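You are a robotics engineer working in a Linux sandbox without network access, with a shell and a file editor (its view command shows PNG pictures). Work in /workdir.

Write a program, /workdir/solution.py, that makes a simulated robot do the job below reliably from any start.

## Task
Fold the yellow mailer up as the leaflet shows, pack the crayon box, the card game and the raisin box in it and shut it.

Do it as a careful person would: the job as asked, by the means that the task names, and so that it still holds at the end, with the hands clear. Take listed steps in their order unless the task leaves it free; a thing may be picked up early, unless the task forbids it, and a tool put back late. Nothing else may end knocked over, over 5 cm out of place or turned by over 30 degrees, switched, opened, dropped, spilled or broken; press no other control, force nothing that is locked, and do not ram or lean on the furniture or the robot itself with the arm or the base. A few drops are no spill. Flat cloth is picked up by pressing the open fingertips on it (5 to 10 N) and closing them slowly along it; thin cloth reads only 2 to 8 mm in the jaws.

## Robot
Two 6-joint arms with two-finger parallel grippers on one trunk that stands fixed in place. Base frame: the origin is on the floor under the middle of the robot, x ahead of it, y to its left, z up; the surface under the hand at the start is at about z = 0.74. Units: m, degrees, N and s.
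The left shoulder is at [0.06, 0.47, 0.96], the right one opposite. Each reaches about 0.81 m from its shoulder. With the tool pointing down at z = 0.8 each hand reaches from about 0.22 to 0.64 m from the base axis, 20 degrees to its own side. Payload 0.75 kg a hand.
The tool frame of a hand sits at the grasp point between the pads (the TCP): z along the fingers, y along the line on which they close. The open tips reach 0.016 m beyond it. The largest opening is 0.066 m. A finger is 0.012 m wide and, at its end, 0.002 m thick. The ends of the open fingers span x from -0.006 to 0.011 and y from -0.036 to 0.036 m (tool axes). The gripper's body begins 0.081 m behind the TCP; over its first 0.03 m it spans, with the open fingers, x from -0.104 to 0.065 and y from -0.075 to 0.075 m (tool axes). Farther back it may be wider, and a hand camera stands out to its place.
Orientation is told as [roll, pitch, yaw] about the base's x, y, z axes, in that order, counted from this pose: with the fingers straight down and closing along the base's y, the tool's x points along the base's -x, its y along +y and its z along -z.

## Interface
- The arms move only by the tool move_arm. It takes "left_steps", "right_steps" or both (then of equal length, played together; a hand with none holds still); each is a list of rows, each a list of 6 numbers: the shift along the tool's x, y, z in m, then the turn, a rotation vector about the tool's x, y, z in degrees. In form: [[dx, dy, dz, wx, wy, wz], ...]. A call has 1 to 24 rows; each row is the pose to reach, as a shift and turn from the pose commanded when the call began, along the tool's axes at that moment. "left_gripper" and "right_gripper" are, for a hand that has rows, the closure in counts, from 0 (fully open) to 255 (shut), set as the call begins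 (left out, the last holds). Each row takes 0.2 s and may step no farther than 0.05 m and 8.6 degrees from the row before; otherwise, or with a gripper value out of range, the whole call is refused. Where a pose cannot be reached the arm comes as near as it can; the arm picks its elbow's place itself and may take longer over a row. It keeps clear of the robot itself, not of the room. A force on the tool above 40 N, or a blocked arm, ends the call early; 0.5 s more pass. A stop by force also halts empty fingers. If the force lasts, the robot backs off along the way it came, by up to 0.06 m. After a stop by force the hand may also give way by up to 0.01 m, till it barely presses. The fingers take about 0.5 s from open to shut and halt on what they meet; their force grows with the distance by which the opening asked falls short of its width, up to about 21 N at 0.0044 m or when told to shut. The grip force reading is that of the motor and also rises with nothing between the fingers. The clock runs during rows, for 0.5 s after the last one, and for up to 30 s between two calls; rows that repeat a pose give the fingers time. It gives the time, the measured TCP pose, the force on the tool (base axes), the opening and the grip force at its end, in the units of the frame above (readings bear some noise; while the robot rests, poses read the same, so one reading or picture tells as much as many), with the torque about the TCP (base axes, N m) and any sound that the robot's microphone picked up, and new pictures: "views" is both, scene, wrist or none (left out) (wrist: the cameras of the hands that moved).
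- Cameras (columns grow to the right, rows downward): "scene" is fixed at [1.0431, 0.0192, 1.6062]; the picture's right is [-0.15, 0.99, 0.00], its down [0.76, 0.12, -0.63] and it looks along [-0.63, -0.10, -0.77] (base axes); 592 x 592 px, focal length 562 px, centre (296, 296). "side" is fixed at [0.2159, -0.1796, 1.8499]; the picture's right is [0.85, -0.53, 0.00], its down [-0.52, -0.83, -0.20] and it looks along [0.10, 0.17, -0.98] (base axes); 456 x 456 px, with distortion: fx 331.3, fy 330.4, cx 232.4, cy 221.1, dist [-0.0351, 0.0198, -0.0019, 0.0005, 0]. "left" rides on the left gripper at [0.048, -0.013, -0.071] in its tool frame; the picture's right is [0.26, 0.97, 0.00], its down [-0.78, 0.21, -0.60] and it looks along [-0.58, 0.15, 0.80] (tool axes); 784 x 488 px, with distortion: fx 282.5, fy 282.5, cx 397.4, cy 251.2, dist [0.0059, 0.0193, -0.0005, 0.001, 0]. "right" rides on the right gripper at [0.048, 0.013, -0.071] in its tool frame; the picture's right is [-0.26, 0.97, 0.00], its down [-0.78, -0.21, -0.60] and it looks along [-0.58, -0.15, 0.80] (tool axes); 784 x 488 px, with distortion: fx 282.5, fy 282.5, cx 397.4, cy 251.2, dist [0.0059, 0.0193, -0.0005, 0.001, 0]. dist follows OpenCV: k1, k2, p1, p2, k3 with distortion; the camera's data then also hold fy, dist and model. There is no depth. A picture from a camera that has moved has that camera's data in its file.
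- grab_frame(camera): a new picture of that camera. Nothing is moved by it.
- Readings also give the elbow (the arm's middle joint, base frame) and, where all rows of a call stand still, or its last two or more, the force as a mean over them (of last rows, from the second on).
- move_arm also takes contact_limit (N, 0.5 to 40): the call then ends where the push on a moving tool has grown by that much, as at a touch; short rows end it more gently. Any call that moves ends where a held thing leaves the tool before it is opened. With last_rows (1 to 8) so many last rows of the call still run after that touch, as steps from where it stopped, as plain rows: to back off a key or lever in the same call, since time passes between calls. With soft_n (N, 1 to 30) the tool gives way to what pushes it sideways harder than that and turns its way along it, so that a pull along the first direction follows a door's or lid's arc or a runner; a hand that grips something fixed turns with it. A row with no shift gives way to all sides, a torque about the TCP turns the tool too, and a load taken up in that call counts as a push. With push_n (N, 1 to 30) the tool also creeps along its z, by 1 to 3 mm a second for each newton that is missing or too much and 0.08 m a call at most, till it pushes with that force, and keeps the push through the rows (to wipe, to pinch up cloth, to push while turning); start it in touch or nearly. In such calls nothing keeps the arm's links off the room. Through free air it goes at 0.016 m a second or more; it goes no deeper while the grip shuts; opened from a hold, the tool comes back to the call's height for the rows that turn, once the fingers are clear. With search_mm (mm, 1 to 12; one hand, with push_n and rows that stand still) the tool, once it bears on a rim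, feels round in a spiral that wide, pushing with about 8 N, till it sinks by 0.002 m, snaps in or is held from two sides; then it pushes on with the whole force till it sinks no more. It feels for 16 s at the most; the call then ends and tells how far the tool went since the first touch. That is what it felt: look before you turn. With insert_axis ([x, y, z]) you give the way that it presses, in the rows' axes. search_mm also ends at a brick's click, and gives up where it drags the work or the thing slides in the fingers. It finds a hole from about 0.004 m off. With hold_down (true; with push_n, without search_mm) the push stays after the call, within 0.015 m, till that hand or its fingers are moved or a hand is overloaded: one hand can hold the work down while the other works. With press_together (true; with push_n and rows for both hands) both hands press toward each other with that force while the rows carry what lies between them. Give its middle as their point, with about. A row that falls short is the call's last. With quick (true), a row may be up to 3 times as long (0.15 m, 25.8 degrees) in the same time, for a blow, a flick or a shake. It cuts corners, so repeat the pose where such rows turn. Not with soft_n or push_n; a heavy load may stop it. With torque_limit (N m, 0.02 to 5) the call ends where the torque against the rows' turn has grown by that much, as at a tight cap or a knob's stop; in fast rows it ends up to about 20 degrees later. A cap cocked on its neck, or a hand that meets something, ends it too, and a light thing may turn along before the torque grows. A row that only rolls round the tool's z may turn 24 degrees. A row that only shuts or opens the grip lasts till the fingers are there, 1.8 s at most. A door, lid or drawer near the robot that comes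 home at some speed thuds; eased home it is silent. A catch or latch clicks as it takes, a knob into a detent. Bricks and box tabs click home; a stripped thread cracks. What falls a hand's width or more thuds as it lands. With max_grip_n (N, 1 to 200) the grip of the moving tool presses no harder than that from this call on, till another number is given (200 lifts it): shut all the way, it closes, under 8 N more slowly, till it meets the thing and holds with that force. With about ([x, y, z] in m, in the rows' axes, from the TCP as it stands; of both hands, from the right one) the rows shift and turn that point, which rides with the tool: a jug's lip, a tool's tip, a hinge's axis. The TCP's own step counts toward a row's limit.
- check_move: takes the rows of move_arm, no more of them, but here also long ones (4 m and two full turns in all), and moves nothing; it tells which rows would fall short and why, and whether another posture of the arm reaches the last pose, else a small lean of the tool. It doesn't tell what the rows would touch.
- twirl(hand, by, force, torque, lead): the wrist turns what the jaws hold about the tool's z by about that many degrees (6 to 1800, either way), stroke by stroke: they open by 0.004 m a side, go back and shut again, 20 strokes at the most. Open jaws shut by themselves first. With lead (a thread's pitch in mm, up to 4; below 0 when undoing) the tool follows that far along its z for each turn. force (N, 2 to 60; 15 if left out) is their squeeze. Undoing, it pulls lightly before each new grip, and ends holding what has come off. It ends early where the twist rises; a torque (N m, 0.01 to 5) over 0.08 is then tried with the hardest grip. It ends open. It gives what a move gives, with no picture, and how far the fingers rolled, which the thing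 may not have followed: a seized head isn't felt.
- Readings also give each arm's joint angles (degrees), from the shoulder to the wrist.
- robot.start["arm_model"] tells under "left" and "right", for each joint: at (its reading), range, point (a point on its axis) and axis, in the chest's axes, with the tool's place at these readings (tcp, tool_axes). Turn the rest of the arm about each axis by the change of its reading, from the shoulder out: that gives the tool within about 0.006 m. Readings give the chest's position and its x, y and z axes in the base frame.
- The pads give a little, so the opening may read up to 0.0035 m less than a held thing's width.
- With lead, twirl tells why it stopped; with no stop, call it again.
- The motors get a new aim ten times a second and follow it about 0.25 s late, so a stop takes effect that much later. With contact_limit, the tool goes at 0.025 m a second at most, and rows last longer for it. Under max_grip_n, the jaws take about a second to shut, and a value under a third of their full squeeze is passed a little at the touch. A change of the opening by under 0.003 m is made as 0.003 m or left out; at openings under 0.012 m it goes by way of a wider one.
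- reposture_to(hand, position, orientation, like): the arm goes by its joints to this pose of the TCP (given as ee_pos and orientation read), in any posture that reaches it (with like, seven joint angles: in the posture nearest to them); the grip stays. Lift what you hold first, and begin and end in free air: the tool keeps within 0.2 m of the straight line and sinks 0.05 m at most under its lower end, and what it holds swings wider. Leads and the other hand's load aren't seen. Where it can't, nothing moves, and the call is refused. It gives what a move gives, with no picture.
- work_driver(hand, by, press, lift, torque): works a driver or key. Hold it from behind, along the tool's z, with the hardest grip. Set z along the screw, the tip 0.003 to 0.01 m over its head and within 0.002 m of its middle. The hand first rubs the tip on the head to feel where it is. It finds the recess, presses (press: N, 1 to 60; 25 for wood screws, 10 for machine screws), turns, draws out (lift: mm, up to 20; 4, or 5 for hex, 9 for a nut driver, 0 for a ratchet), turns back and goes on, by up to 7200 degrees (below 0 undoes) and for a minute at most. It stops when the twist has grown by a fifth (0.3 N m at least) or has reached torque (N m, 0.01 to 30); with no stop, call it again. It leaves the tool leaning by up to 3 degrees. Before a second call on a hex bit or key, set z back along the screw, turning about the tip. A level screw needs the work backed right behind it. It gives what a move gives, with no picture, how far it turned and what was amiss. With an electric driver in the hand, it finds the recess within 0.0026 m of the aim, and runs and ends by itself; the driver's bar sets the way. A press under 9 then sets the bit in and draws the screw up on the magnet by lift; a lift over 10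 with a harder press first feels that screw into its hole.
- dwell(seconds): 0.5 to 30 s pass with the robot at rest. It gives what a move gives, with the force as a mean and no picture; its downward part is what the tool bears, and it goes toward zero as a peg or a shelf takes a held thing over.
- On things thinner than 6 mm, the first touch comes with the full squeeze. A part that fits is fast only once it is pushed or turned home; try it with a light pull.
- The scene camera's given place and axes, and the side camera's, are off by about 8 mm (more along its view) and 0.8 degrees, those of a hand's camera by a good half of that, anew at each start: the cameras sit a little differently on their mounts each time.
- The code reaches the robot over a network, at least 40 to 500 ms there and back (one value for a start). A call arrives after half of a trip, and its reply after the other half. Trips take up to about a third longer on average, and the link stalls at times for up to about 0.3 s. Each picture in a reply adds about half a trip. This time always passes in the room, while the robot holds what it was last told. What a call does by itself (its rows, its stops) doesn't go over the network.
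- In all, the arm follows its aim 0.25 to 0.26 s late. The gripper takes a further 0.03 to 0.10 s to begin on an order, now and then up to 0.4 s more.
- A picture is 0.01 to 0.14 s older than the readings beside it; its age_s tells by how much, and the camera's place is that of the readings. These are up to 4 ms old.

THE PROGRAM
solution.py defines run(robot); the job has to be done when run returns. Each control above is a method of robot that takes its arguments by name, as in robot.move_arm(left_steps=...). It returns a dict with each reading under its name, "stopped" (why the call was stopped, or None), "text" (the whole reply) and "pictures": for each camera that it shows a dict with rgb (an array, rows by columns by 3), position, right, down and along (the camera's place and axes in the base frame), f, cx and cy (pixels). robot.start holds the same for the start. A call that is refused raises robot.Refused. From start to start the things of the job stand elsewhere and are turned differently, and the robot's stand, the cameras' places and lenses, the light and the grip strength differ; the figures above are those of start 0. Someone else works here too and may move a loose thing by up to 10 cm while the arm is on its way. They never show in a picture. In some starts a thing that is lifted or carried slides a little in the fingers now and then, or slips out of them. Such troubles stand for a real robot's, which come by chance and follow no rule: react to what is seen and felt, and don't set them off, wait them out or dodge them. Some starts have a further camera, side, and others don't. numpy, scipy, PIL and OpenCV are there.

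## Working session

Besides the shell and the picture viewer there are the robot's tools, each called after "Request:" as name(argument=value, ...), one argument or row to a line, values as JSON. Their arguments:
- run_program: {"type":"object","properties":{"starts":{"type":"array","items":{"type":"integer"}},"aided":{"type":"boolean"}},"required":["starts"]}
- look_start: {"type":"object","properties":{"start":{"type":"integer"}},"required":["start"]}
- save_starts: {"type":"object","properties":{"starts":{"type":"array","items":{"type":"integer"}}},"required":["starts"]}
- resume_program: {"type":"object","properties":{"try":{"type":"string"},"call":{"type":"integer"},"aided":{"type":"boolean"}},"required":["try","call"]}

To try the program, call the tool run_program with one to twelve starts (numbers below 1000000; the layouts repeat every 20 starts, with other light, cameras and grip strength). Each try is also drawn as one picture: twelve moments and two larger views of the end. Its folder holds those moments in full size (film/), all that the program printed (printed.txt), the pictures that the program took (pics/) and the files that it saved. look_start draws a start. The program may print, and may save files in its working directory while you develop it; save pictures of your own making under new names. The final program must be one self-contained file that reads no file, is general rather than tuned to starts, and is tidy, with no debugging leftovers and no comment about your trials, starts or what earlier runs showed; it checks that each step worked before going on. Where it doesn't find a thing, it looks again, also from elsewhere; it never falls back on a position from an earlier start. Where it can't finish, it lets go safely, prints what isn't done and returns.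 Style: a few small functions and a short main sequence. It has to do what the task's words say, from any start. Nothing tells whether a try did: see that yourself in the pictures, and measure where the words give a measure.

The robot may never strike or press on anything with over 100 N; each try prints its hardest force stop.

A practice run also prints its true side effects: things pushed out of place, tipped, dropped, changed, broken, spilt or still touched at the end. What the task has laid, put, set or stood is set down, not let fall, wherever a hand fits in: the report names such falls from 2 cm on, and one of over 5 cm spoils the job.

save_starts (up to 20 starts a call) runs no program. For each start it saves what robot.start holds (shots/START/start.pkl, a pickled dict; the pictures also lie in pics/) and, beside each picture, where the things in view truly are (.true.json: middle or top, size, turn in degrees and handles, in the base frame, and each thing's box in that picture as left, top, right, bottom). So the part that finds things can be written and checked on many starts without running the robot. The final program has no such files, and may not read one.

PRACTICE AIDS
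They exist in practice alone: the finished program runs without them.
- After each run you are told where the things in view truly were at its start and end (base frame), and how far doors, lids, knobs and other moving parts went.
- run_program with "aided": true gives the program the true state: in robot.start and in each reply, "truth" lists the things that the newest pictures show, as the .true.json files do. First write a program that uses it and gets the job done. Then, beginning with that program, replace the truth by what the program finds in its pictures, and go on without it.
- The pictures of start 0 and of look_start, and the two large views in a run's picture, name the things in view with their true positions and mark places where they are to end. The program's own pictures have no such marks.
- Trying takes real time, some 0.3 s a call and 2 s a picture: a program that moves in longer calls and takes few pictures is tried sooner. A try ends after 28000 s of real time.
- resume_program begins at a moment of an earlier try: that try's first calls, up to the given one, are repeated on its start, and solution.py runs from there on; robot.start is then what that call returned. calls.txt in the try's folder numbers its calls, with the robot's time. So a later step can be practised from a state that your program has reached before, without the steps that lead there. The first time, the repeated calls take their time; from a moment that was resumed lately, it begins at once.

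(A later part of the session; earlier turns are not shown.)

Request:
run_program(
  starts=[0,5,9,12,13,16,17,20],
  aided=true,
)

```text
start 0: the program ran to its end; ended at 1210 s after 460 calls; force stops 0; side effects: none; picture: runs/083_start0/film.png
truly, at the start (base frame, m): yellow mailer middle [0.373, -0.103, 0.741], turned -65.0 degrees; crayon box middle [0.285, 0.28, 0.748], turned 108.0 degrees; yellow mailer inside top [0.377, -0.101, 0.743], turned -65.0 degrees; card game middle [0.255, -0.371, 0.749], turned 83.0 degrees; raisin box middle [0.454, -0.432, 0.749], turned 100.0 degrees; yellow mailer left outer wall middle [0.318, 0.016, 0.741], turned to -0.0 degrees (shut 90.0, open 0.0); yellow mailer left back ear middle [0.402, 0.043, 0.741], turned to 0.0 degrees (shut 90.0, open 0.0); yellow mailer left wall top middle [0.303, 0.048, 0.741], turned to 0.0 degrees (shut 90.0, open 0.0); yellow mailer left inner wall middle [0.288, 0.08, 0.741], turned to 0.0 degrees (shut 90.0, open 0.0); yellow mailer left front ear middle [0.243, -0.031, 0.741], turned to -0.0 degrees (shut 90.0, open 0.0); yellow mailer back wall middle [0.454, -0.065, 0.741], turned to -0.0 degrees (shut 90.0, open 0.0); yellow mailer left lid wing middle [0.486, 0.073, 0.741], turned to 0.0 degrees (shut 90.0, open 0.0); yellow mailer front wall middle [0.293, -0.14, 0.741], turned to 0.0 degrees (shut 90.0, open 0.0); yellow mailer lid middle [0.533, -0.028, 0.741], turned to -0.0 degrees (shut 90.0, open 0.0); yellow mailer right back ear middle [0.504, -0.174, 0.741], turned to 0.0 degrees (shut 90.0, open 0.0); yellow mailer right outer wall middle [0.429, -0.221, 0.741], turned to -0.0 degrees (shut 90.0, open 0.0)
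truly, at the end (base frame, m): yellow mailer middle [0.416, -0.01, 0.782], turned -85.0 degrees; crayon box middle [0.295, 0.328, 0.748], turned 91.0 degrees; yellow mailer inside top [0.42, -0.01, 0.78], turned -85.0 degrees; card game middle [0.255, -0.371, 0.749], turned 83.0 degrees; raisin box middle [0.454, -0.432, 0.749], turned 100.0 degrees; yellow mailer right front ear middle [0.423, -0.106, 0.836], turned to 87.9 degrees (shut 90.0, open 0.0); yellow mailer left inner wall middle [0.438, 0.16, 0.816], turned to 14.3 degrees (shut 90.0, open 0.0); yellow mailer left front ear middle [0.407, 0.083, 0.836], turned to 92.4 degrees (shut 90.0, open 0.0); yellow mailer left wall top middle [0.414, 0.154, 0.792], turned to 59.6 degrees (shut 90.0, open 0.0); yellow mailer right wall top middle [0.466, -0.147, 0.819], turned to 51.6 degrees (shut 90.0, open 0.0); yellow mailer left outer wall middle [0.41, 0.12, 0.786], turned to 9.9 degrees (shut 90.0, open 0.0); yellow mailer right outer wall middle [0.444, -0.128, 0.799], turned to 49.6 degrees (shut 90.0, open 0.0); yellow mailer right inner wall middle [0.474, -0.116, 0.83], turned to 56.6 degrees (shut 90.0, open 0.0); yellow mailer front wall middle [0.394, -0.012, 0.85], turned to 75.5 degrees (shut 90.0, open 0.0); yellow mailer left back ear middle [0.479, 0.094, 0.766], turned to 81.1 degrees (shut 90.0, open 0.0); yellow mailer right back ear middle [0.495, -0.102, 0.767], turned to 84.4 degrees (shut 90.0, open 0.0)
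truly, parts that move: yellow mailer left outer wall turns from 90 (shut) to 0 (open) degrees: -0 at the start, -0 to 44.8 on the way, 9.9 at the end; yellow mailer left back ear turns from 90 (shut) to 0 (open) degrees: 0 at the start, 0 to 164.7 on the way, 81.1 at the end; yellow mailer left wall top turns from 90 (shut) to 0 (open) degrees: 0 at the start, -6.5 to 106.3 on the way, 59.6 at the end; yellow mailer left inner wall turns from 90 (shut) to 0 (open) degrees: 0 at the start, 0 to 45.1 on the way, 14.3 at the end; yellow mailer left front ear turns from 90 (shut) to 0 (open) degrees: -0 at the start, -1.1 to 154.7 on the way, 92.4 at the end; yellow mailer back wall turns from 90 (shut) to 0 (open) degrees: -0 at the start, -0 to 90.4 on the way, 46.1 at the end; yellow mailer left lid wing turns from 90 (shut) to 0 (open) degrees: 0 at the start, 0 to 0.1 on the way, 0.1 at the end; yellow mailer front wall turns from 90 (shut) to 0 (open) degrees: 0 at the start, 0 to 127.3 on the way, 75.5 at the end
locking the right wall: the left hand cannot reach its place
locking the right wall: the left hand cannot reach its place
locking the right wall: the left hand cannot reach its place
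Stopped, since locking the right wall did not work. Not done: folding the tray, packing the cartons, shutting the mailer

start 5: the program ran to its end; ended at 1395 s after 504 calls; force stops 0; side effects: none; picture: runs/083_start5/film.png
truly, at the start (base frame, m): yellow mailer middle [0.306, 0.016, 0.741], turned -91.0 degrees; crayon box middle [0.295, 0.349, 0.748], turned 131.0 degrees; yellow mailer inside top [0.31, 0.016, 0.743], turned -91.0 degrees; card game middle [0.327, -0.329, 0.749], turned 75.0 degrees; raisin box middle [0.545, -0.326, 0.749], turned -33.0 degrees; yellow mailer right inner wall middle [0.301, -0.186, 0.741], turned to 0.0 degrees (shut 90.0, open 0.0); yellow mailer right back ear middle [0.391, -0.106, 0.741], turned to 0.0 degrees (shut 90.0, open 0.0); yellow mailer right lid wing middle [0.48, -0.099, 0.741], turned to 0.0 degrees (shut 90.0, open 0.0); yellow mailer left outer wall middle [0.308, 0.147, 0.741], turned to -0.0 degrees (shut 90.0, open 0.0); yellow mailer left front ear middle [0.22, 0.137, 0.741], turned to -0.0 degrees (shut 90.0, open 0.0); yellow mailer right wall top middle [0.302, -0.151, 0.741], turned to 0.0 degrees (shut 90.0, open 0.0); yellow mailer left wall top middle [0.309, 0.183, 0.741], turned to 0.0 degrees (shut 90.0, open 0.0); yellow mailer front wall middle [0.217, 0.017, 0.741], turned to 0.0 degrees (shut 90.0, open 0.0); yellow mailer left inner wall middle [0.31, 0.218, 0.741], turned to 0.0 degrees (shut 90.0, open 0.0); yellow mailer right outer wall middle [0.303, -0.115, 0.741], turned to -0.0 degrees (shut 90.0, open 0.0); yellow mailer left back ear middle [0.396, 0.134, 0.741], turned to 0.0 degrees (shut 90.0, open 0.0)
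truly, at the end (base frame, m): yellow mailer middle [0.389, 0.024, 0.793], turned -77.0 degrees; crayon box middle [0.295, 0.349, 0.748], turned 131.0 degrees; yellow mailer inside top [0.392, 0.024, 0.79], turned -77.0 degrees; card game middle [0.327, -0.329, 0.749], turned 75.0 degrees; raisin box middle [0.545, -0.326, 0.749], turned -33.0 degrees; yellow mailer left inner wall middle [0.387, 0.206, 0.812], turned to 5.4 degrees (shut 90.0, open 0.0); yellow mailer left wall top middle [0.361, 0.186, 0.798], turned to 55.5 degrees (shut 90.0, open 0.0); yellow mailer left front ear middle [0.383, 0.119, 0.839], turned to 91.8 degrees (shut 90.0, open 0.0); yellow mailer left outer wall middle [0.362, 0.152, 0.795], turned to 8.0 degrees (shut 90.0, open 0.0); yellow mailer front wall middle [0.393, 0.025, 0.861], turned to 83.0 degrees (shut 90.0, open 0.0); yellow mailer left back ear middle [0.41, 0.13, 0.774], turned to 82.4 degrees (shut 90.0, open 0.0); yellow mailer right front ear middle [0.427, -0.065, 0.839], turned to 89.5 degrees (shut 90.0, open 0.0); yellow mailer right outer wall middle [0.441, -0.065, 0.806], turned to 89.6 degrees (shut 90.0, open 0.0); yellow mailer right inner wall middle [0.441, -0.058, 0.807], turned to 100.8 degrees (shut 90.0, open 0.0); yellow mailer left lid wing middle [0.497, 0.164, 0.775], turned to -0.0 degrees (shut 90.0, open 0.0); yellow mailer right wall top middle [0.469, -0.055, 0.819], turned to 78.4 degrees (shut 90.0, open 0.0)
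truly, parts that move: yellow mailer right inner wall turns from 90 (shut) to 0 (open) degrees: 0 at the start, 0 to 121.8 on the way, 100.8 at the end; yellow mailer right back ear turns from 90 (shut) to 0 (open) degrees: 0 at the start, 0 to 163.4 on the way, 89.5 at the end; yellow mailer right lid wing turns from 90 (shut) to 0 (open) degrees: 0 at the start, 0 to 0 on the way, 0 at the end; yellow mailer left outer wall turns from 90 (shut) to 0 (open) degrees: -0 at the start, -0 to 45.2 on the way, 8 at the end; yellow mailer left front ear turns from 90 (shut) to 0 (open) degrees: -0 at the start, -0.4 to 155.2 on the way, 91.8 at the end; yellow mailer right wall top turns from 90 (shut) to 0 (open) degrees: 0 at the start, -4.6 to 110.5 on the way, 78.4 at the end; yellow mailer left wall top turns from 90 (shut) to 0 (open) degrees: 0 at the start, -5.8 to 110.4 on the way, 55.5 at the end; yellow mailer front wall turns from 90 (shut) to 0 (open) degrees: 0 at the start, 0 to 130.2 on the way, 83 at the end
locking the right wall: the left hand cannot reach its place
locking the right wall: the left hand cannot reach its place
locking the right wall: the left hand cannot reach its place
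Stopped, since locking the right wall did not work. Not done: folding the tray, packing the cartons, shutting the mailer

start 9: the program ran to its end; ended at 1872 s after 705 calls; force stops 0; side effects: none; picture: runs/083_start9/film.png
truly, at the start (base frame, m): yellow mailer middle [0.267, 0.078, 0.741], turned -91.0 degrees; crayon box middle [0.246, 0.414, 0.748], turned -144.0 degrees; yellow mailer inside top [0.271, 0.078, 0.743], turned -91.0 degrees; card game middle [0.313, -0.228, 0.749], turned -21.0 degrees; raisin box middle [0.448, -0.166, 0.749], turned 113.0 degrees; yellow mailer right inner wall middle [0.264, -0.124, 0.741], turned to 0.0 degrees (shut 90.0, open 0.0); yellow mailer right wall top middle [0.265, -0.089, 0.741], turned to 0.0 degrees (shut 90.0, open 0.0); yellow mailer right back ear middle [0.353, -0.043, 0.741], turned to 0.0 degrees (shut 90.0, open 0.0); yellow mailer right outer wall middle [0.265, -0.053, 0.741], turned to -0.0 degrees (shut 90.0, open 0.0); yellow mailer right lid wing middle [0.442, -0.035, 0.741], turned to 0.0 degrees (shut 90.0, open 0.0); yellow mailer right front ear middle [0.178, -0.041, 0.741], turned to -0.0 degrees (shut 90.0, open 0.0); yellow mailer left back ear middle [0.356, 0.197, 0.741], turned to 0.0 degrees (shut 90.0, open 0.0); yellow mailer left outer wall middle [0.269, 0.209, 0.741], turned to -0.0 degrees (shut 90.0, open 0.0); yellow mailer left lid wing middle [0.445, 0.187, 0.741], turned to 0.0 degrees (shut 90.0, open 0.0); yellow mailer left wall top middle [0.269, 0.245, 0.741], turned to 0.0 degrees (shut 90.0, open 0.0); yellow mailer back wall middle [0.356, 0.077, 0.741], turned to -0.0 degrees (shut 90.0, open 0.0)
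truly, at the end (base frame, m): yellow mailer middle [0.421, -0.004, 0.741], turned -91.0 degrees; yellow mailer right wall top middle [0.419, -0.099, 0.807], turned to 82.4 degrees (shut 90.0, open 0.0); yellow mailer left wall top middle [0.423, 0.091, 0.807], turned to 80.6 degrees (shut 90.0, open 0.0); yellow mailer right outer wall middle [0.418, -0.102, 0.774], turned to 89.6 degrees (shut 90.0, open 0.0); yellow mailer right inner wall middle [0.419, -0.095, 0.775], turned to 96.9 degrees (shut 90.0, open 0.0); yellow mailer right lid wing middle [0.42, -0.089, 0.78], turned to 94.2 degrees (shut 90.0, open 0.0); yellow mailer left outer wall middle [0.424, 0.095, 0.774], turned to 89.6 degrees (shut 90.0, open 0.0); yellow mailer left inner wall middle [0.423, 0.087, 0.776], turned to 98.7 degrees (shut 90.0, open 0.0); yellow mailer left lid wing middle [0.424, 0.08, 0.78], turned to 97.3 degrees (shut 90.0, open 0.0); yellow mailer lid middle [0.421, -0.004, 0.804], turned to 91.2 degrees (shut 90.0, open 0.0); yellow mailer front wall middle [0.364, -0.002, 0.774], turned to 89.2 degrees (shut 90.0, open 0.0); yellow mailer back wall middle [0.477, -0.005, 0.774], turned to 91.2 degrees (shut 90.0, open 0.0)
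truly, parts that move: yellow mailer right inner wall turns from 90 (shut) to 0 (open) degrees: 0 at the start, 0 to 111.3 on the way, 96.9 at the end; yellow mailer right wall top turns from 90 (shut) to 0 (open) degrees: 0 at the start, -3 to 109.8 on the way, 82.4 at the end; yellow mailer right back ear turns from 90 (shut) to 0 (open) degrees: 0 at the start, 0 to 160.1 on the way, 89.5 at the end; yellow mailer right outer wall turns from 90 (shut) to 0 (open) degrees: -0 at the start, -7.2 to 90.4 on the way, 89.6 at the end; yellow mailer right lid wing turns from 90 (shut) to 0 (open) degrees: 0 at the start, 0 to 157.1 on the way, 94.2 at the end; yellow mailer right front ear turns from 90 (shut) to 0 (open) degrees: -0 at the start, -2.2 to 155.8 on the way, 89.5 at the end; yellow mailer left back ear turns from 90 (shut) to 0 (open) degrees: 0 at the start, 0 to 163 on the way, 89.5 at the end; yellow mailer left outer wall turns from 90 (shut) to 0 (open) degrees: -0 at the start, -0 to 90.3 on the way, 89.6 at the end
packing the crayon box: the crayon box is not in the fingers
The mailer is folded, packed and shut.

start 12: the program ran to its end; ended at 1469 s after 556 calls; force stops 1, the hardest at 40 N; side effects: none; picture: runs/083_start12/film.png
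truly, at the start (base frame, m): yellow mailer middle [0.403, 0.085, 0.741], turned -35.0 degrees; crayon box middle [0.273, 0.314, 0.748], turned 160.0 degrees; yellow mailer inside top [0.406, 0.088, 0.743], turned -35.0 degrees; card game middle [0.404, -0.192, 0.749], turned 153.0 degrees; raisin box middle [0.292, -0.419, 0.749], turned -159.0 degrees; yellow mailer left front ear middle [0.255, 0.083, 0.741], turned to -0.0 degrees (shut 90.0, open 0.0); yellow mailer left outer wall middle [0.297, 0.161, 0.741], turned to -0.0 degrees (shut 90.0, open 0.0); yellow mailer left wall top middle [0.267, 0.181, 0.741], turned to 0.0 degrees (shut 90.0, open 0.0); yellow mailer right front ear middle [0.45, -0.056, 0.741], turned to -0.0 degrees (shut 90.0, open 0.0); yellow mailer front wall middle [0.352, 0.013, 0.741], turned to 0.0 degrees (shut 90.0, open 0.0); yellow mailer left inner wall middle [0.239, 0.202, 0.741], turned to 0.0 degrees (shut 90.0, open 0.0); yellow mailer left back ear middle [0.356, 0.226, 0.741], turned to 0.0 degrees (shut 90.0, open 0.0); yellow mailer back wall middle [0.455, 0.158, 0.741], turned to -0.0 degrees (shut 90.0, open 0.0); yellow mailer right outer wall middle [0.51, 0.009, 0.741], turned to -0.0 degrees (shut 90.0, open 0.0); yellow mailer right wall top middle [0.539, -0.012, 0.741], turned to 0.0 degrees (shut 90.0, open 0.0); yellow mailer right inner wall middle [0.568, -0.032, 0.741], turned to 0.0 degrees (shut 90.0, open 0.0)
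truly, at the end (base frame, m): yellow mailer middle [0.403, -0.001, 0.741], turned -118.0 degrees; crayon box middle [0.273, 0.314, 0.748], turned 160.0 degrees; yellow mailer inside top [0.406, -0.002, 0.743], turned -118.0 degrees; card game middle [0.397, -0.332, 0.749], turned 135.0 degrees; raisin box middle [0.292, -0.419, 0.749], turned -159.0 degrees; yellow mailer right lid wing middle [0.408, -0.129, 0.861], turned to -1.2 degrees (shut 90.0, open 0.0); yellow mailer right wall top middle [0.358, -0.085, 0.807], turned to 84.8 degrees (shut 90.0, open 0.0); yellow mailer tuck flap middle [0.464, -0.033, 0.945], turned to -0.0 degrees (shut 90.0, open 0.0); yellow mailer right outer wall middle [0.357, -0.088, 0.774], turned to 89.6 degrees (shut 90.0, open 0.0); yellow mailer left inner wall middle [0.456, 0.099, 0.819], turned to 26.0 degrees (shut 90.0, open 0.0); yellow mailer right inner wall middle [0.36, -0.081, 0.775], turned to 94.5 degrees (shut 90.0, open 0.0); yellow mailer right back ear middle [0.388, -0.1, 0.774], turned to 89.5 degrees (shut 90.0, open 0.0); yellow mailer left front ear middle [0.419, 0.098, 0.774], turned to 90.2 degrees (shut 90.0, open 0.0); yellow mailer left wall top middle [0.468, 0.121, 0.795], turned to 62.0 degrees (shut 90.0, open 0.0); yellow mailer lid middle [0.459, -0.03, 0.861], turned to -0.4 degrees (shut 90.0, open 0.0); yellow mailer front wall middle [0.352, 0.027, 0.774], turned to 87.8 degrees (shut 90.0, open 0.0)
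truly, parts that move: yellow mailer left front ear turns from 90 (shut) to 0 (open) degrees: -0 at the start, -6.7 to 154.8 on the way, 90.2 at the end; yellow mailer left outer wall turns from 90 (shut) to 0 (open) degrees: -0 at the start, -0 to 90.4 on the way, 51.1 at the end; yellow mailer left wall top turns from 90 (shut) to 0 (open) degrees: 0 at the start, -6.4 to 104.4 on the way, 62 at the end; yellow mailer right front ear turns from 90 (shut) to 0 (open) degrees: -0 at the start, -7.7 to 154.5 on the way, 89.5 at the end; yellow mailer front wall turns from 90 (shut) to 0 (open) degrees: 0 at the start, 0 to 138.2 on the way, 87.8 at the end; yellow mailer left inner wall turns from 90 (shut) to 0 (open) degrees: 0 at the start, 0 to 56.7 on the way, 26 at the end; yellow mailer left back ear turns from 90 (shut) to 0 (open) degrees: 0 at the start, 0 to 165.3 on the way, 86.7 at the end; yellow mailer back wall turns from 90 (shut) to 0 (open) degrees: -0 at the start, -0 to 91.9 on the way, 86.7 at the end
locking the left wall: the left hand cannot reach its place
locking the left wall: the left hand cannot reach its place
locking the left wall: the left hand cannot reach its place
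Stopped, since locking the left wall did not work. Not done: folding the tray, packing the cartons, shutting the mailer

start 13: the program ran to its end; ended at 1507 s after 554 calls; force stops 0; side effects: none; picture: runs/083_start13/film.png
truly, at the start (base frame, m): yellow mailer middle [0.367, 0.006, 0.741], turned 37.0 degrees; crayon box middle [0.382, 0.331, 0.748], turned -28.0 degrees; yellow mailer inside top [0.365, 0.009, 0.743], turned 37.0 degrees; card game middle [0.444, -0.31, 0.749], turned 25.0 degrees; raisin box middle [0.457, -0.162, 0.749], turned -160.0 degrees; yellow mailer left front ear middle [0.324, -0.137, 0.741], turned to -0.0 degrees (shut 90.0, open 0.0); yellow mailer lid middle [0.261, 0.147, 0.741], turned to -0.0 degrees (shut 90.0, open 0.0); yellow mailer back wall middle [0.314, 0.077, 0.741], turned to -0.0 degrees (shut 90.0, open 0.0); yellow mailer right lid wing middle [0.35, 0.213, 0.741], turned to 0.0 degrees (shut 90.0, open 0.0); yellow mailer right back ear middle [0.411, 0.148, 0.741], turned to 0.0 degrees (shut 90.0, open 0.0); yellow mailer left outer wall middle [0.263, -0.073, 0.741], turned to -0.0 degrees (shut 90.0, open 0.0); yellow mailer left wall top middle [0.234, -0.095, 0.741], turned to 0.0 degrees (shut 90.0, open 0.0); yellow mailer front wall middle [0.421, -0.065, 0.741], turned to 0.0 degrees (shut 90.0, open 0.0); yellow mailer left inner wall middle [0.206, -0.116, 0.741], turned to 0.0 degrees (shut 90.0, open 0.0); yellow mailer tuck flap middle [0.211, 0.213, 0.741], turned to -0.0 degrees (shut 90.0, open 0.0); yellow mailer right outer wall middle [0.472, 0.084, 0.741], turned to -0.0 degrees (shut 90.0, open 0.0)
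truly, at the end (base frame, m): yellow mailer middle [0.428, -0.035, 0.798], turned -55.0 degrees; crayon box middle [0.374, 0.354, 0.748], turned -1.0 degrees; yellow mailer inside top [0.43, -0.034, 0.794], turned -55.0 degrees; card game middle [0.444, -0.31, 0.749], turned 25.0 degrees; raisin box middle [0.468, -0.405, 0.749], turned -135.0 degrees; yellow mailer left inner wall middle [0.373, 0.13, 0.804], turned to 16.4 degrees (shut 90.0, open 0.0); yellow mailer left wall top middle [0.346, 0.107, 0.799], turned to 59.4 degrees (shut 90.0, open 0.0); yellow mailer left front ear middle [0.398, 0.059, 0.837], turned to 92.1 degrees (shut 90.0, open 0.0); yellow mailer left outer wall middle [0.358, 0.075, 0.798], turned to 9.9 degrees (shut 90.0, open 0.0); yellow mailer front wall middle [0.448, -0.021, 0.862], turned to 83.0 degrees (shut 90.0, open 0.0); yellow mailer right front ear middle [0.506, -0.096, 0.837], turned to 89.5 degrees (shut 90.0, open 0.0); yellow mailer left back ear middle [0.404, 0.067, 0.767], turned to 83.6 degrees (shut 90.0, open 0.0); yellow mailer left lid wing middle [0.469, 0.129, 0.742], turned to 0.3 degrees (shut 90.0, open 0.0); yellow mailer right outer wall middle [0.511, -0.097, 0.802], turned to 89.6 degrees (shut 90.0, open 0.0); yellow mailer right inner wall middle [0.508, -0.09, 0.802], turned to 100.3 degrees (shut 90.0, open 0.0); yellow mailer right wall top middle [0.536, -0.076, 0.806], turned to 79.0 degrees (shut 90.0, open 0.0)
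truly, parts that move: yellow mailer left front ear turns from 90 (shut) to 0 (open) degrees: -0 at the start, -0.4 to 154.5 on the way, 92.1 at the end; yellow mailer lid turns from 90 (shut) to 0 (open) degrees: -0 at the start, -1.3 to 0.1 on the way, -0.4 at the end; yellow mailer back wall turns from 90 (shut) to 0 (open) degrees: -0 at the start, -0 to 91.1 on the way, 82.8 at the end; yellow mailer right lid wing turns from 90 (shut) to 0 (open) degrees: 0 at the start, -2.9 to 0.1 on the way, -1.7 at the end; yellow mailer right back ear turns from 90 (shut) to 0 (open) degrees: 0 at the start, 0 to 164.5 on the way, 89.5 at the end; yellow mailer left outer wall turns from 90 (shut) to 0 (open) degrees: -0 at the start, -0 to 41 on the way, 9.9 at the end; yellow mailer left wall top turns from 90 (shut) to 0 (open) degrees: 0 at the start, -2.5 to 108.3 on the way, 59.4 at the end; yellow mailer front wall turns from 90 (shut) to 0 (open) degrees: 0 at the start, 0 to 131.2 on the way, 83 at the end
clearing the raisin box away: stopped in row 3 (right hand): the held thing left the tool; the commanded pose is now the measured one
locking the right wall: the left hand cannot reach its place
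locking the right wall: the fingers missed a back ear
locking the right wall: the fingers missed a back ear
Stopped, since locking the right wall did not work. Not done: folding the tray, packing the cartons, shutting the mailer

start 16: the program ran to its end; ended at 1191 s after 391 calls; force stops 0; side effects: none; picture: runs/083_start16/film.png
truly, at the start (base frame, m): yellow mailer middle [0.35, 0.145, 0.741], turned 146.0 degrees; crayon box middle [0.357, 0.363, 0.748], turned -25.0 degrees; yellow mailer inside top [0.348, 0.142, 0.743], turned 146.0 degrees; card game middle [0.551, -0.341, 0.749], turned -67.0 degrees; raisin box middle [0.368, -0.368, 0.749], turned 21.0 degrees; yellow mailer front wall middle [0.4, 0.219, 0.741], turned to 0.0 degrees (shut 90.0, open 0.0); yellow mailer left lid wing middle [0.344, -0.064, 0.741], turned to 0.0 degrees (shut 90.0, open 0.0); yellow mailer right front ear middle [0.299, 0.284, 0.741], turned to -0.0 degrees (shut 90.0, open 0.0); yellow mailer right outer wall middle [0.241, 0.218, 0.741], turned to -0.0 degrees (shut 90.0, open 0.0); yellow mailer left front ear middle [0.499, 0.151, 0.741], turned to -0.0 degrees (shut 90.0, open 0.0); yellow mailer back wall middle [0.301, 0.071, 0.741], turned to -0.0 degrees (shut 90.0, open 0.0); yellow mailer tuck flap middle [0.206, -0.072, 0.741], turned to -0.0 degrees (shut 90.0, open 0.0); yellow mailer left outer wall middle [0.459, 0.072, 0.741], turned to -0.0 degrees (shut 90.0, open 0.0); yellow mailer right wall top middle [0.211, 0.238, 0.741], turned to -0.0 degrees (shut 90.0, open 0.0); yellow mailer lid middle [0.252, -0.002, 0.741], turned to -0.0 degrees (shut 90.0, open 0.0); yellow mailer right back ear middle [0.202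, 0.139, 0.741], turned to 0.0 degrees (shut 90.0, open 0.0)
truly, at the end (base frame, m): yellow mailer middle [0.391, 0.003, 0.741], turned -88.0 degrees; crayon box middle [0.357, 0.363, 0.748], turned -25.0 degrees; yellow mailer inside top [0.395, 0.003, 0.743], turned -88.0 degrees; card game middle [0.551, -0.341, 0.749], turned -67.0 degrees; raisin box middle [0.368, -0.368, 0.749], turned 21.0 degrees; yellow mailer left front ear middle [0.352, 0.098, 0.776], turned to 87.9 degrees (shut 90.0, open 0.0); yellow mailer right front ear middle [0.357, -0.094, 0.776], turned to 87.6 degrees (shut 90.0, open 0.0); yellow mailer right inner wall middle [0.397, -0.198, 0.751], turned to 16.8 degrees (shut 90.0, open 0.0); yellow mailer left inner wall middle [0.386, 0.205, 0.742], turned to -0.0 degrees (shut 90.0, open 0.0); yellow mailer left wall top middle [0.387, 0.17, 0.742], turned to 0.1 degrees (shut 90.0, open 0.0); yellow mailer right wall top middle [0.396, -0.164, 0.742], turned to -0.4 degrees (shut 90.0, open 0.0); yellow mailer left outer wall middle [0.388, 0.134, 0.742], turned to 0.0 degrees (shut 90.0, open 0.0); yellow mailer right outer wall middle [0.395, -0.128, 0.742], turned to 0.2 degrees (shut 90.0, open 0.0); yellow mailer left back ear middle [0.45, 0.101, 0.781], turned to 87.6 degrees (shut 90.0, open 0.0); yellow mailer right back ear middle [0.456, -0.091, 0.781], turned to 87.4 degrees (shut 90.0, open 0.0); yellow mailer left lid wing middle [0.532, 0.118, 0.824], turned to 0.3 degrees (shut 90.0, open 0.0)
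truly, parts that move: yellow mailer front wall turns from 90 (shut) to 0 (open) degrees: 0 at the start, 0 to 134.5 on the way, 80.2 at the end; yellow mailer left lid wing turns from 90 (shut) to 0 (open) degrees: 0 at the start, 0 to 0.3 on the way, 0.3 at the end; yellow mailer right front ear turns from 90 (shut) to 0 (open) degrees: -0 at the start, -0 to 154.8 on the way, 87.6 at the end; yellow mailer right outer wall turns from 90 (shut) to 0 (open) degrees: -0 at the start, -1.8 to 13.7 on the way, 0.2 at the end; yellow mailer left front ear turns from 90 (shut) to 0 (open) degrees: -0 at the start, -0.5 to 154.4 on the way, 87.9 at the end; yellow mailer back wall turns from 90 (shut) to 0 (open) degrees: -0 at the start, -0.1 to 91.5 on the way, 43.7 at the end; yellow mailer tuck flap turns from 90 (shut) to 0 (open) degrees: -0 at the start, -0 to -0 on the way, 0 at the end; yellow mailer left outer wall turns from 90 (shut) to 0 (open) degrees: -0 at the start, -0 to 0.6 on the way, 0 at the end
Stopped, since folding the left front_ear did not work. Not done: folding the tray, packing the cartons, shutting the mailer

start 17: the program ran to its end; ended at 1841 s after 699 calls; force stops 1, the hardest at 40 N; side effects: none; picture: runs/083_start17/film.png
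truly, at the start (base frame, m): yellow mailer middle [0.31, 0.07, 0.741], turned -109.0 degrees; crayon box middle [0.268, 0.429, 0.748], turned 149.0 degrees; yellow mailer inside top [0.314, 0.069, 0.743], turned -109.0 degrees; card game middle [0.309, -0.238, 0.749], turned 167.0 degrees; raisin box middle [0.447, -0.254, 0.749], turned -57.0 degrees; yellow mailer left outer wall middle [0.352, 0.194, 0.741], turned to -0.0 degrees (shut 90.0, open 0.0); yellow mailer left front ear middle [0.266, 0.212, 0.741], turned to -0.0 degrees (shut 90.0, open 0.0); yellow mailer left wall top middle [0.364, 0.228, 0.741], turned to 0.0 degrees (shut 90.0, open 0.0); yellow mailer front wall middle [0.226, 0.098, 0.741], turned to 0.0 degrees (shut 90.0, open 0.0); yellow mailer left back ear middle [0.432, 0.156, 0.741], turned to 0.0 degrees (shut 90.0, open 0.0); yellow mailer back wall middle [0.395, 0.041, 0.741], turned to -0.0 degrees (shut 90.0, open 0.0); yellow mailer left inner wall middle [0.375, 0.262, 0.741], turned to 0.0 degrees (shut 90.0, open 0.0); yellow mailer right back ear middle [0.355, -0.072, 0.741], turned to 0.0 degrees (shut 90.0, open 0.0); yellow mailer right inner wall middle [0.246, -0.121, 0.741], turned to 0.0 degrees (shut 90.0, open 0.0); yellow mailer right wall top middle [0.257, -0.088, 0.741], turned to 0.0 degrees (shut 90.0, open 0.0); yellow mailer right outer wall middle [0.268, -0.054, 0.741], turned to -0.0 degrees (shut 90.0, open 0.0)
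truly, at the end (base frame, m): yellow mailer middle [0.428, 0.008, 0.741], turned -87.0 degrees; yellow mailer left wall top middle [0.423, 0.103, 0.807], turned to 81.3 degrees (shut 90.0, open 0.0); yellow mailer right wall top middle [0.433, -0.087, 0.807], turned to 82.6 degrees (shut 90.0, open 0.0); yellow mailer left outer wall middle [0.423, 0.107, 0.774], turned to 89.6 degrees (shut 90.0, open 0.0); yellow mailer left inner wall middle [0.423, 0.099, 0.776], turned to 98.0 degrees (shut 90.0, open 0.0); yellow mailer left lid wing middle [0.425, 0.092, 0.78], turned to 96.8 degrees (shut 90.0, open 0.0); yellow mailer right outer wall middle [0.433, -0.09, 0.774], turned to 89.6 degrees (shut 90.0, open 0.0); yellow mailer right inner wall middle [0.433, -0.083, 0.775], turned to 96.8 degrees (shut 90.0, open 0.0); yellow mailer right lid wing middle [0.433, -0.075, 0.78], turned to 99.4 degrees (shut 90.0, open 0.0); yellow mailer lid middle [0.428, 0.008, 0.804], turned to 91.5 degrees (shut 90.0, open 0.0); yellow mailer front wall middle [0.371, 0.005, 0.774], turned to 89.4 degrees (shut 90.0, open 0.0); yellow mailer tuck flap middle [0.374, 0.005, 0.773], turned to 88.1 degrees (shut 90.0, open 0.0); yellow mailer back wall middle [0.484, 0.011, 0.774], turned to 90.9 degrees (shut 90.0, open 0.0)
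truly, parts that move: yellow mailer left outer wall turns from 90 (shut) to 0 (open) degrees: -0 at the start, -0 to 90.4 on the way, 89.6 at the end; yellow mailer left front ear turns from 90 (shut) to 0 (open) degrees: -0 at the start, -12.8 to 153.7 on the way, 89.5 at the end; yellow mailer left wall top turns from 90 (shut) to 0 (open) degrees: 0 at the start, -4.7 to 106.1 on the way, 81.3 at the end; yellow mailer front wall turns from 90 (shut) to 0 (open) degrees: 0 at the start, 0 to 141.1 on the way, 89.4 at the end; yellow mailer left back ear turns from 90 (shut) to 0 (open) degrees: 0 at the start, 0 to 165.9 on the way, 89.5 at the end; yellow mailer back wall turns from 90 (shut) to 0 (open) degrees: -0 at the start, -0.2 to 91.2 on the way, 90.9 at the end; yellow mailer left inner wall turns from 90 (shut) to 0 (open) degrees: 0 at the start, 0 to 107.2 on the way, 98 at the end; yellow mailer right back ear turns from 90 (shut) to 0 (open) degrees: 0 at the start, 0 to 168.1 on the way, 89.5 at the end
clearing the raisin box away: the raisin box is not where it was
locking the left wall: stopped in row 4 (left hand): the force on the tool passed its limit at 40 N (the readings are from after the stop); the commanded pose is now the measured one
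The mailer is folded, packed and shut.

start 20: the program ran to its end; ended at 2206 s after 810 calls; force stops 1, the hardest at 40 N; side effects: none; picture: runs/083_start20/film.png
truly, at the start (base frame, m): yellow mailer middle [0.373, -0.103, 0.741], turned -65.0 degrees; crayon box middle [0.285, 0.28, 0.748], turned 108.0 degrees; yellow mailer inside top [0.377, -0.101, 0.743], turned -65.0 degrees; card game middle [0.255, -0.371, 0.749], turned 83.0 degrees; raisin box middle [0.454, -0.432, 0.749], turned 100.0 degrees; yellow mailer left outer wall middle [0.318, 0.016, 0.741], turned to -0.0 degrees (shut 90.0, open 0.0); yellow mailer left front ear middle [0.243, -0.031, 0.741], turned to -0.0 degrees (shut 90.0, open 0.0); yellow mailer left wall top middle [0.303, 0.048, 0.741], turned to 0.0 degrees (shut 90.0, open 0.0); yellow mailer left inner wall middle [0.288, 0.08, 0.741], turned to 0.0 degrees (shut 90.0, open 0.0); yellow mailer left back ear middle [0.402, 0.043, 0.741], turned to 0.0 degrees (shut 90.0, open 0.0); yellow mailer front wall middle [0.293, -0.14, 0.741], turned to 0.0 degrees (shut 90.0, open 0.0); yellow mailer back wall middle [0.454, -0.065, 0.741], turned to -0.0 degrees (shut 90.0, open 0.0); yellow mailer left lid wing middle [0.486, 0.073, 0.741], turned to 0.0 degrees (shut 90.0, open 0.0); yellow mailer right front ear middle [0.345, -0.249, 0.741], turned to -0.0 degrees (shut 90.0, open 0.0); yellow mailer lid middle [0.533, -0.028, 0.741], turned to -0.0 degrees (shut 90.0, open 0.0); yellow mailer right outer wall middle [0.429, -0.221, 0.741], turned to -0.0 degrees (shut 90.0, open 0.0)
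truly, at the end (base frame, m): yellow mailer middle [0.41, 0.016, 0.741], turned -83.0 degrees; crayon box middle [0.406, 0.05, 0.751], turned 6.0 degrees; card game middle [0.417, -0.018, 0.752], turned -173.0 degrees; raisin box middle [0.417, -0.021, 0.77], turned 6.0 degrees; yellow mailer left lid wing middle [0.397, 0.098, 0.819], turned to 100.0 degrees (shut 90.0, open 0.0); yellow mailer left wall top middle [0.399, 0.111, 0.807], turned to 81.0 degrees (shut 90.0, open 0.0); yellow mailer tuck flap middle [0.349, 0.009, 0.859], turned to 56.3 degrees (shut 90.0, open 0.0); yellow mailer right lid wing middle [0.417, -0.068, 0.819], turned to 97.0 degrees (shut 90.0, open 0.0); yellow mailer left outer wall middle [0.399, 0.114, 0.774], turned to 89.6 degrees (shut 90.0, open 0.0); yellow mailer left inner wall middle [0.399, 0.107, 0.776], turned to 98.3 degrees (shut 90.0, open 0.0); yellow mailer right wall top middle [0.422, -0.078, 0.807], turned to 84.1 degrees (shut 90.0, open 0.0); yellow mailer lid middle [0.42, 0.018, 0.838], turned to 53.8 degrees (shut 90.0, open 0.0); yellow mailer right outer wall middle [0.422, -0.081, 0.774], turned to 89.6 degrees (shut 90.0, open 0.0); yellow mailer front wall middle [0.355, 0.01, 0.774], turned to 90.8 degrees (shut 90.0, open 0.0); yellow mailer back wall middle [0.466, 0.023, 0.774], turned to 91.2 degrees (shut 90.0, open 0.0)
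truly, parts that move: yellow mailer left outer wall turns from 90 (shut) to 0 (open) degrees: -0 at the start, -0 to 90.4 on the way, 89.6 at the end; yellow mailer left front ear turns from 90 (shut) to 0 (open) degrees: -0 at the start, -1.4 to 154.4 on the way, 89.5 at the end; yellow mailer left wall top turns from 90 (shut) to 0 (open) degrees: 0 at the start, -2.1 to 110.2 on the way, 81 at the end; yellow mailer left inner wall turns from 90 (shut) to 0 (open) degrees: 0 at the start, 0 to 106.9 on the way, 98.3 at the end; yellow mailer left back ear turns from 90 (shut) to 0 (open) degrees: 0 at the start, 0 to 165.6 on the way, 89.5 at the end; yellow mailer front wall turns from 90 (shut) to 0 (open) degrees: 0 at the start, 0 to 134.9 on the way, 90.8 at the end; yellow mailer back wall turns from 90 (shut) to 0 (open) degrees: -0 at the start, -0 to 91.2 on the way, 91.2 at the end; yellow mailer left lid wing turns from 90 (shut) to 0 (open) degrees: 0 at the start, 0 to 167 on the way, 100 at the end
locking the left wall: stopped in row 4 (left hand): the force on the tool passed its limit at 40 N (the readings are from after the stop); the commanded pose is now the measured one
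Stopped, since folding the lid did not work. Not done: shutting the mailer
```

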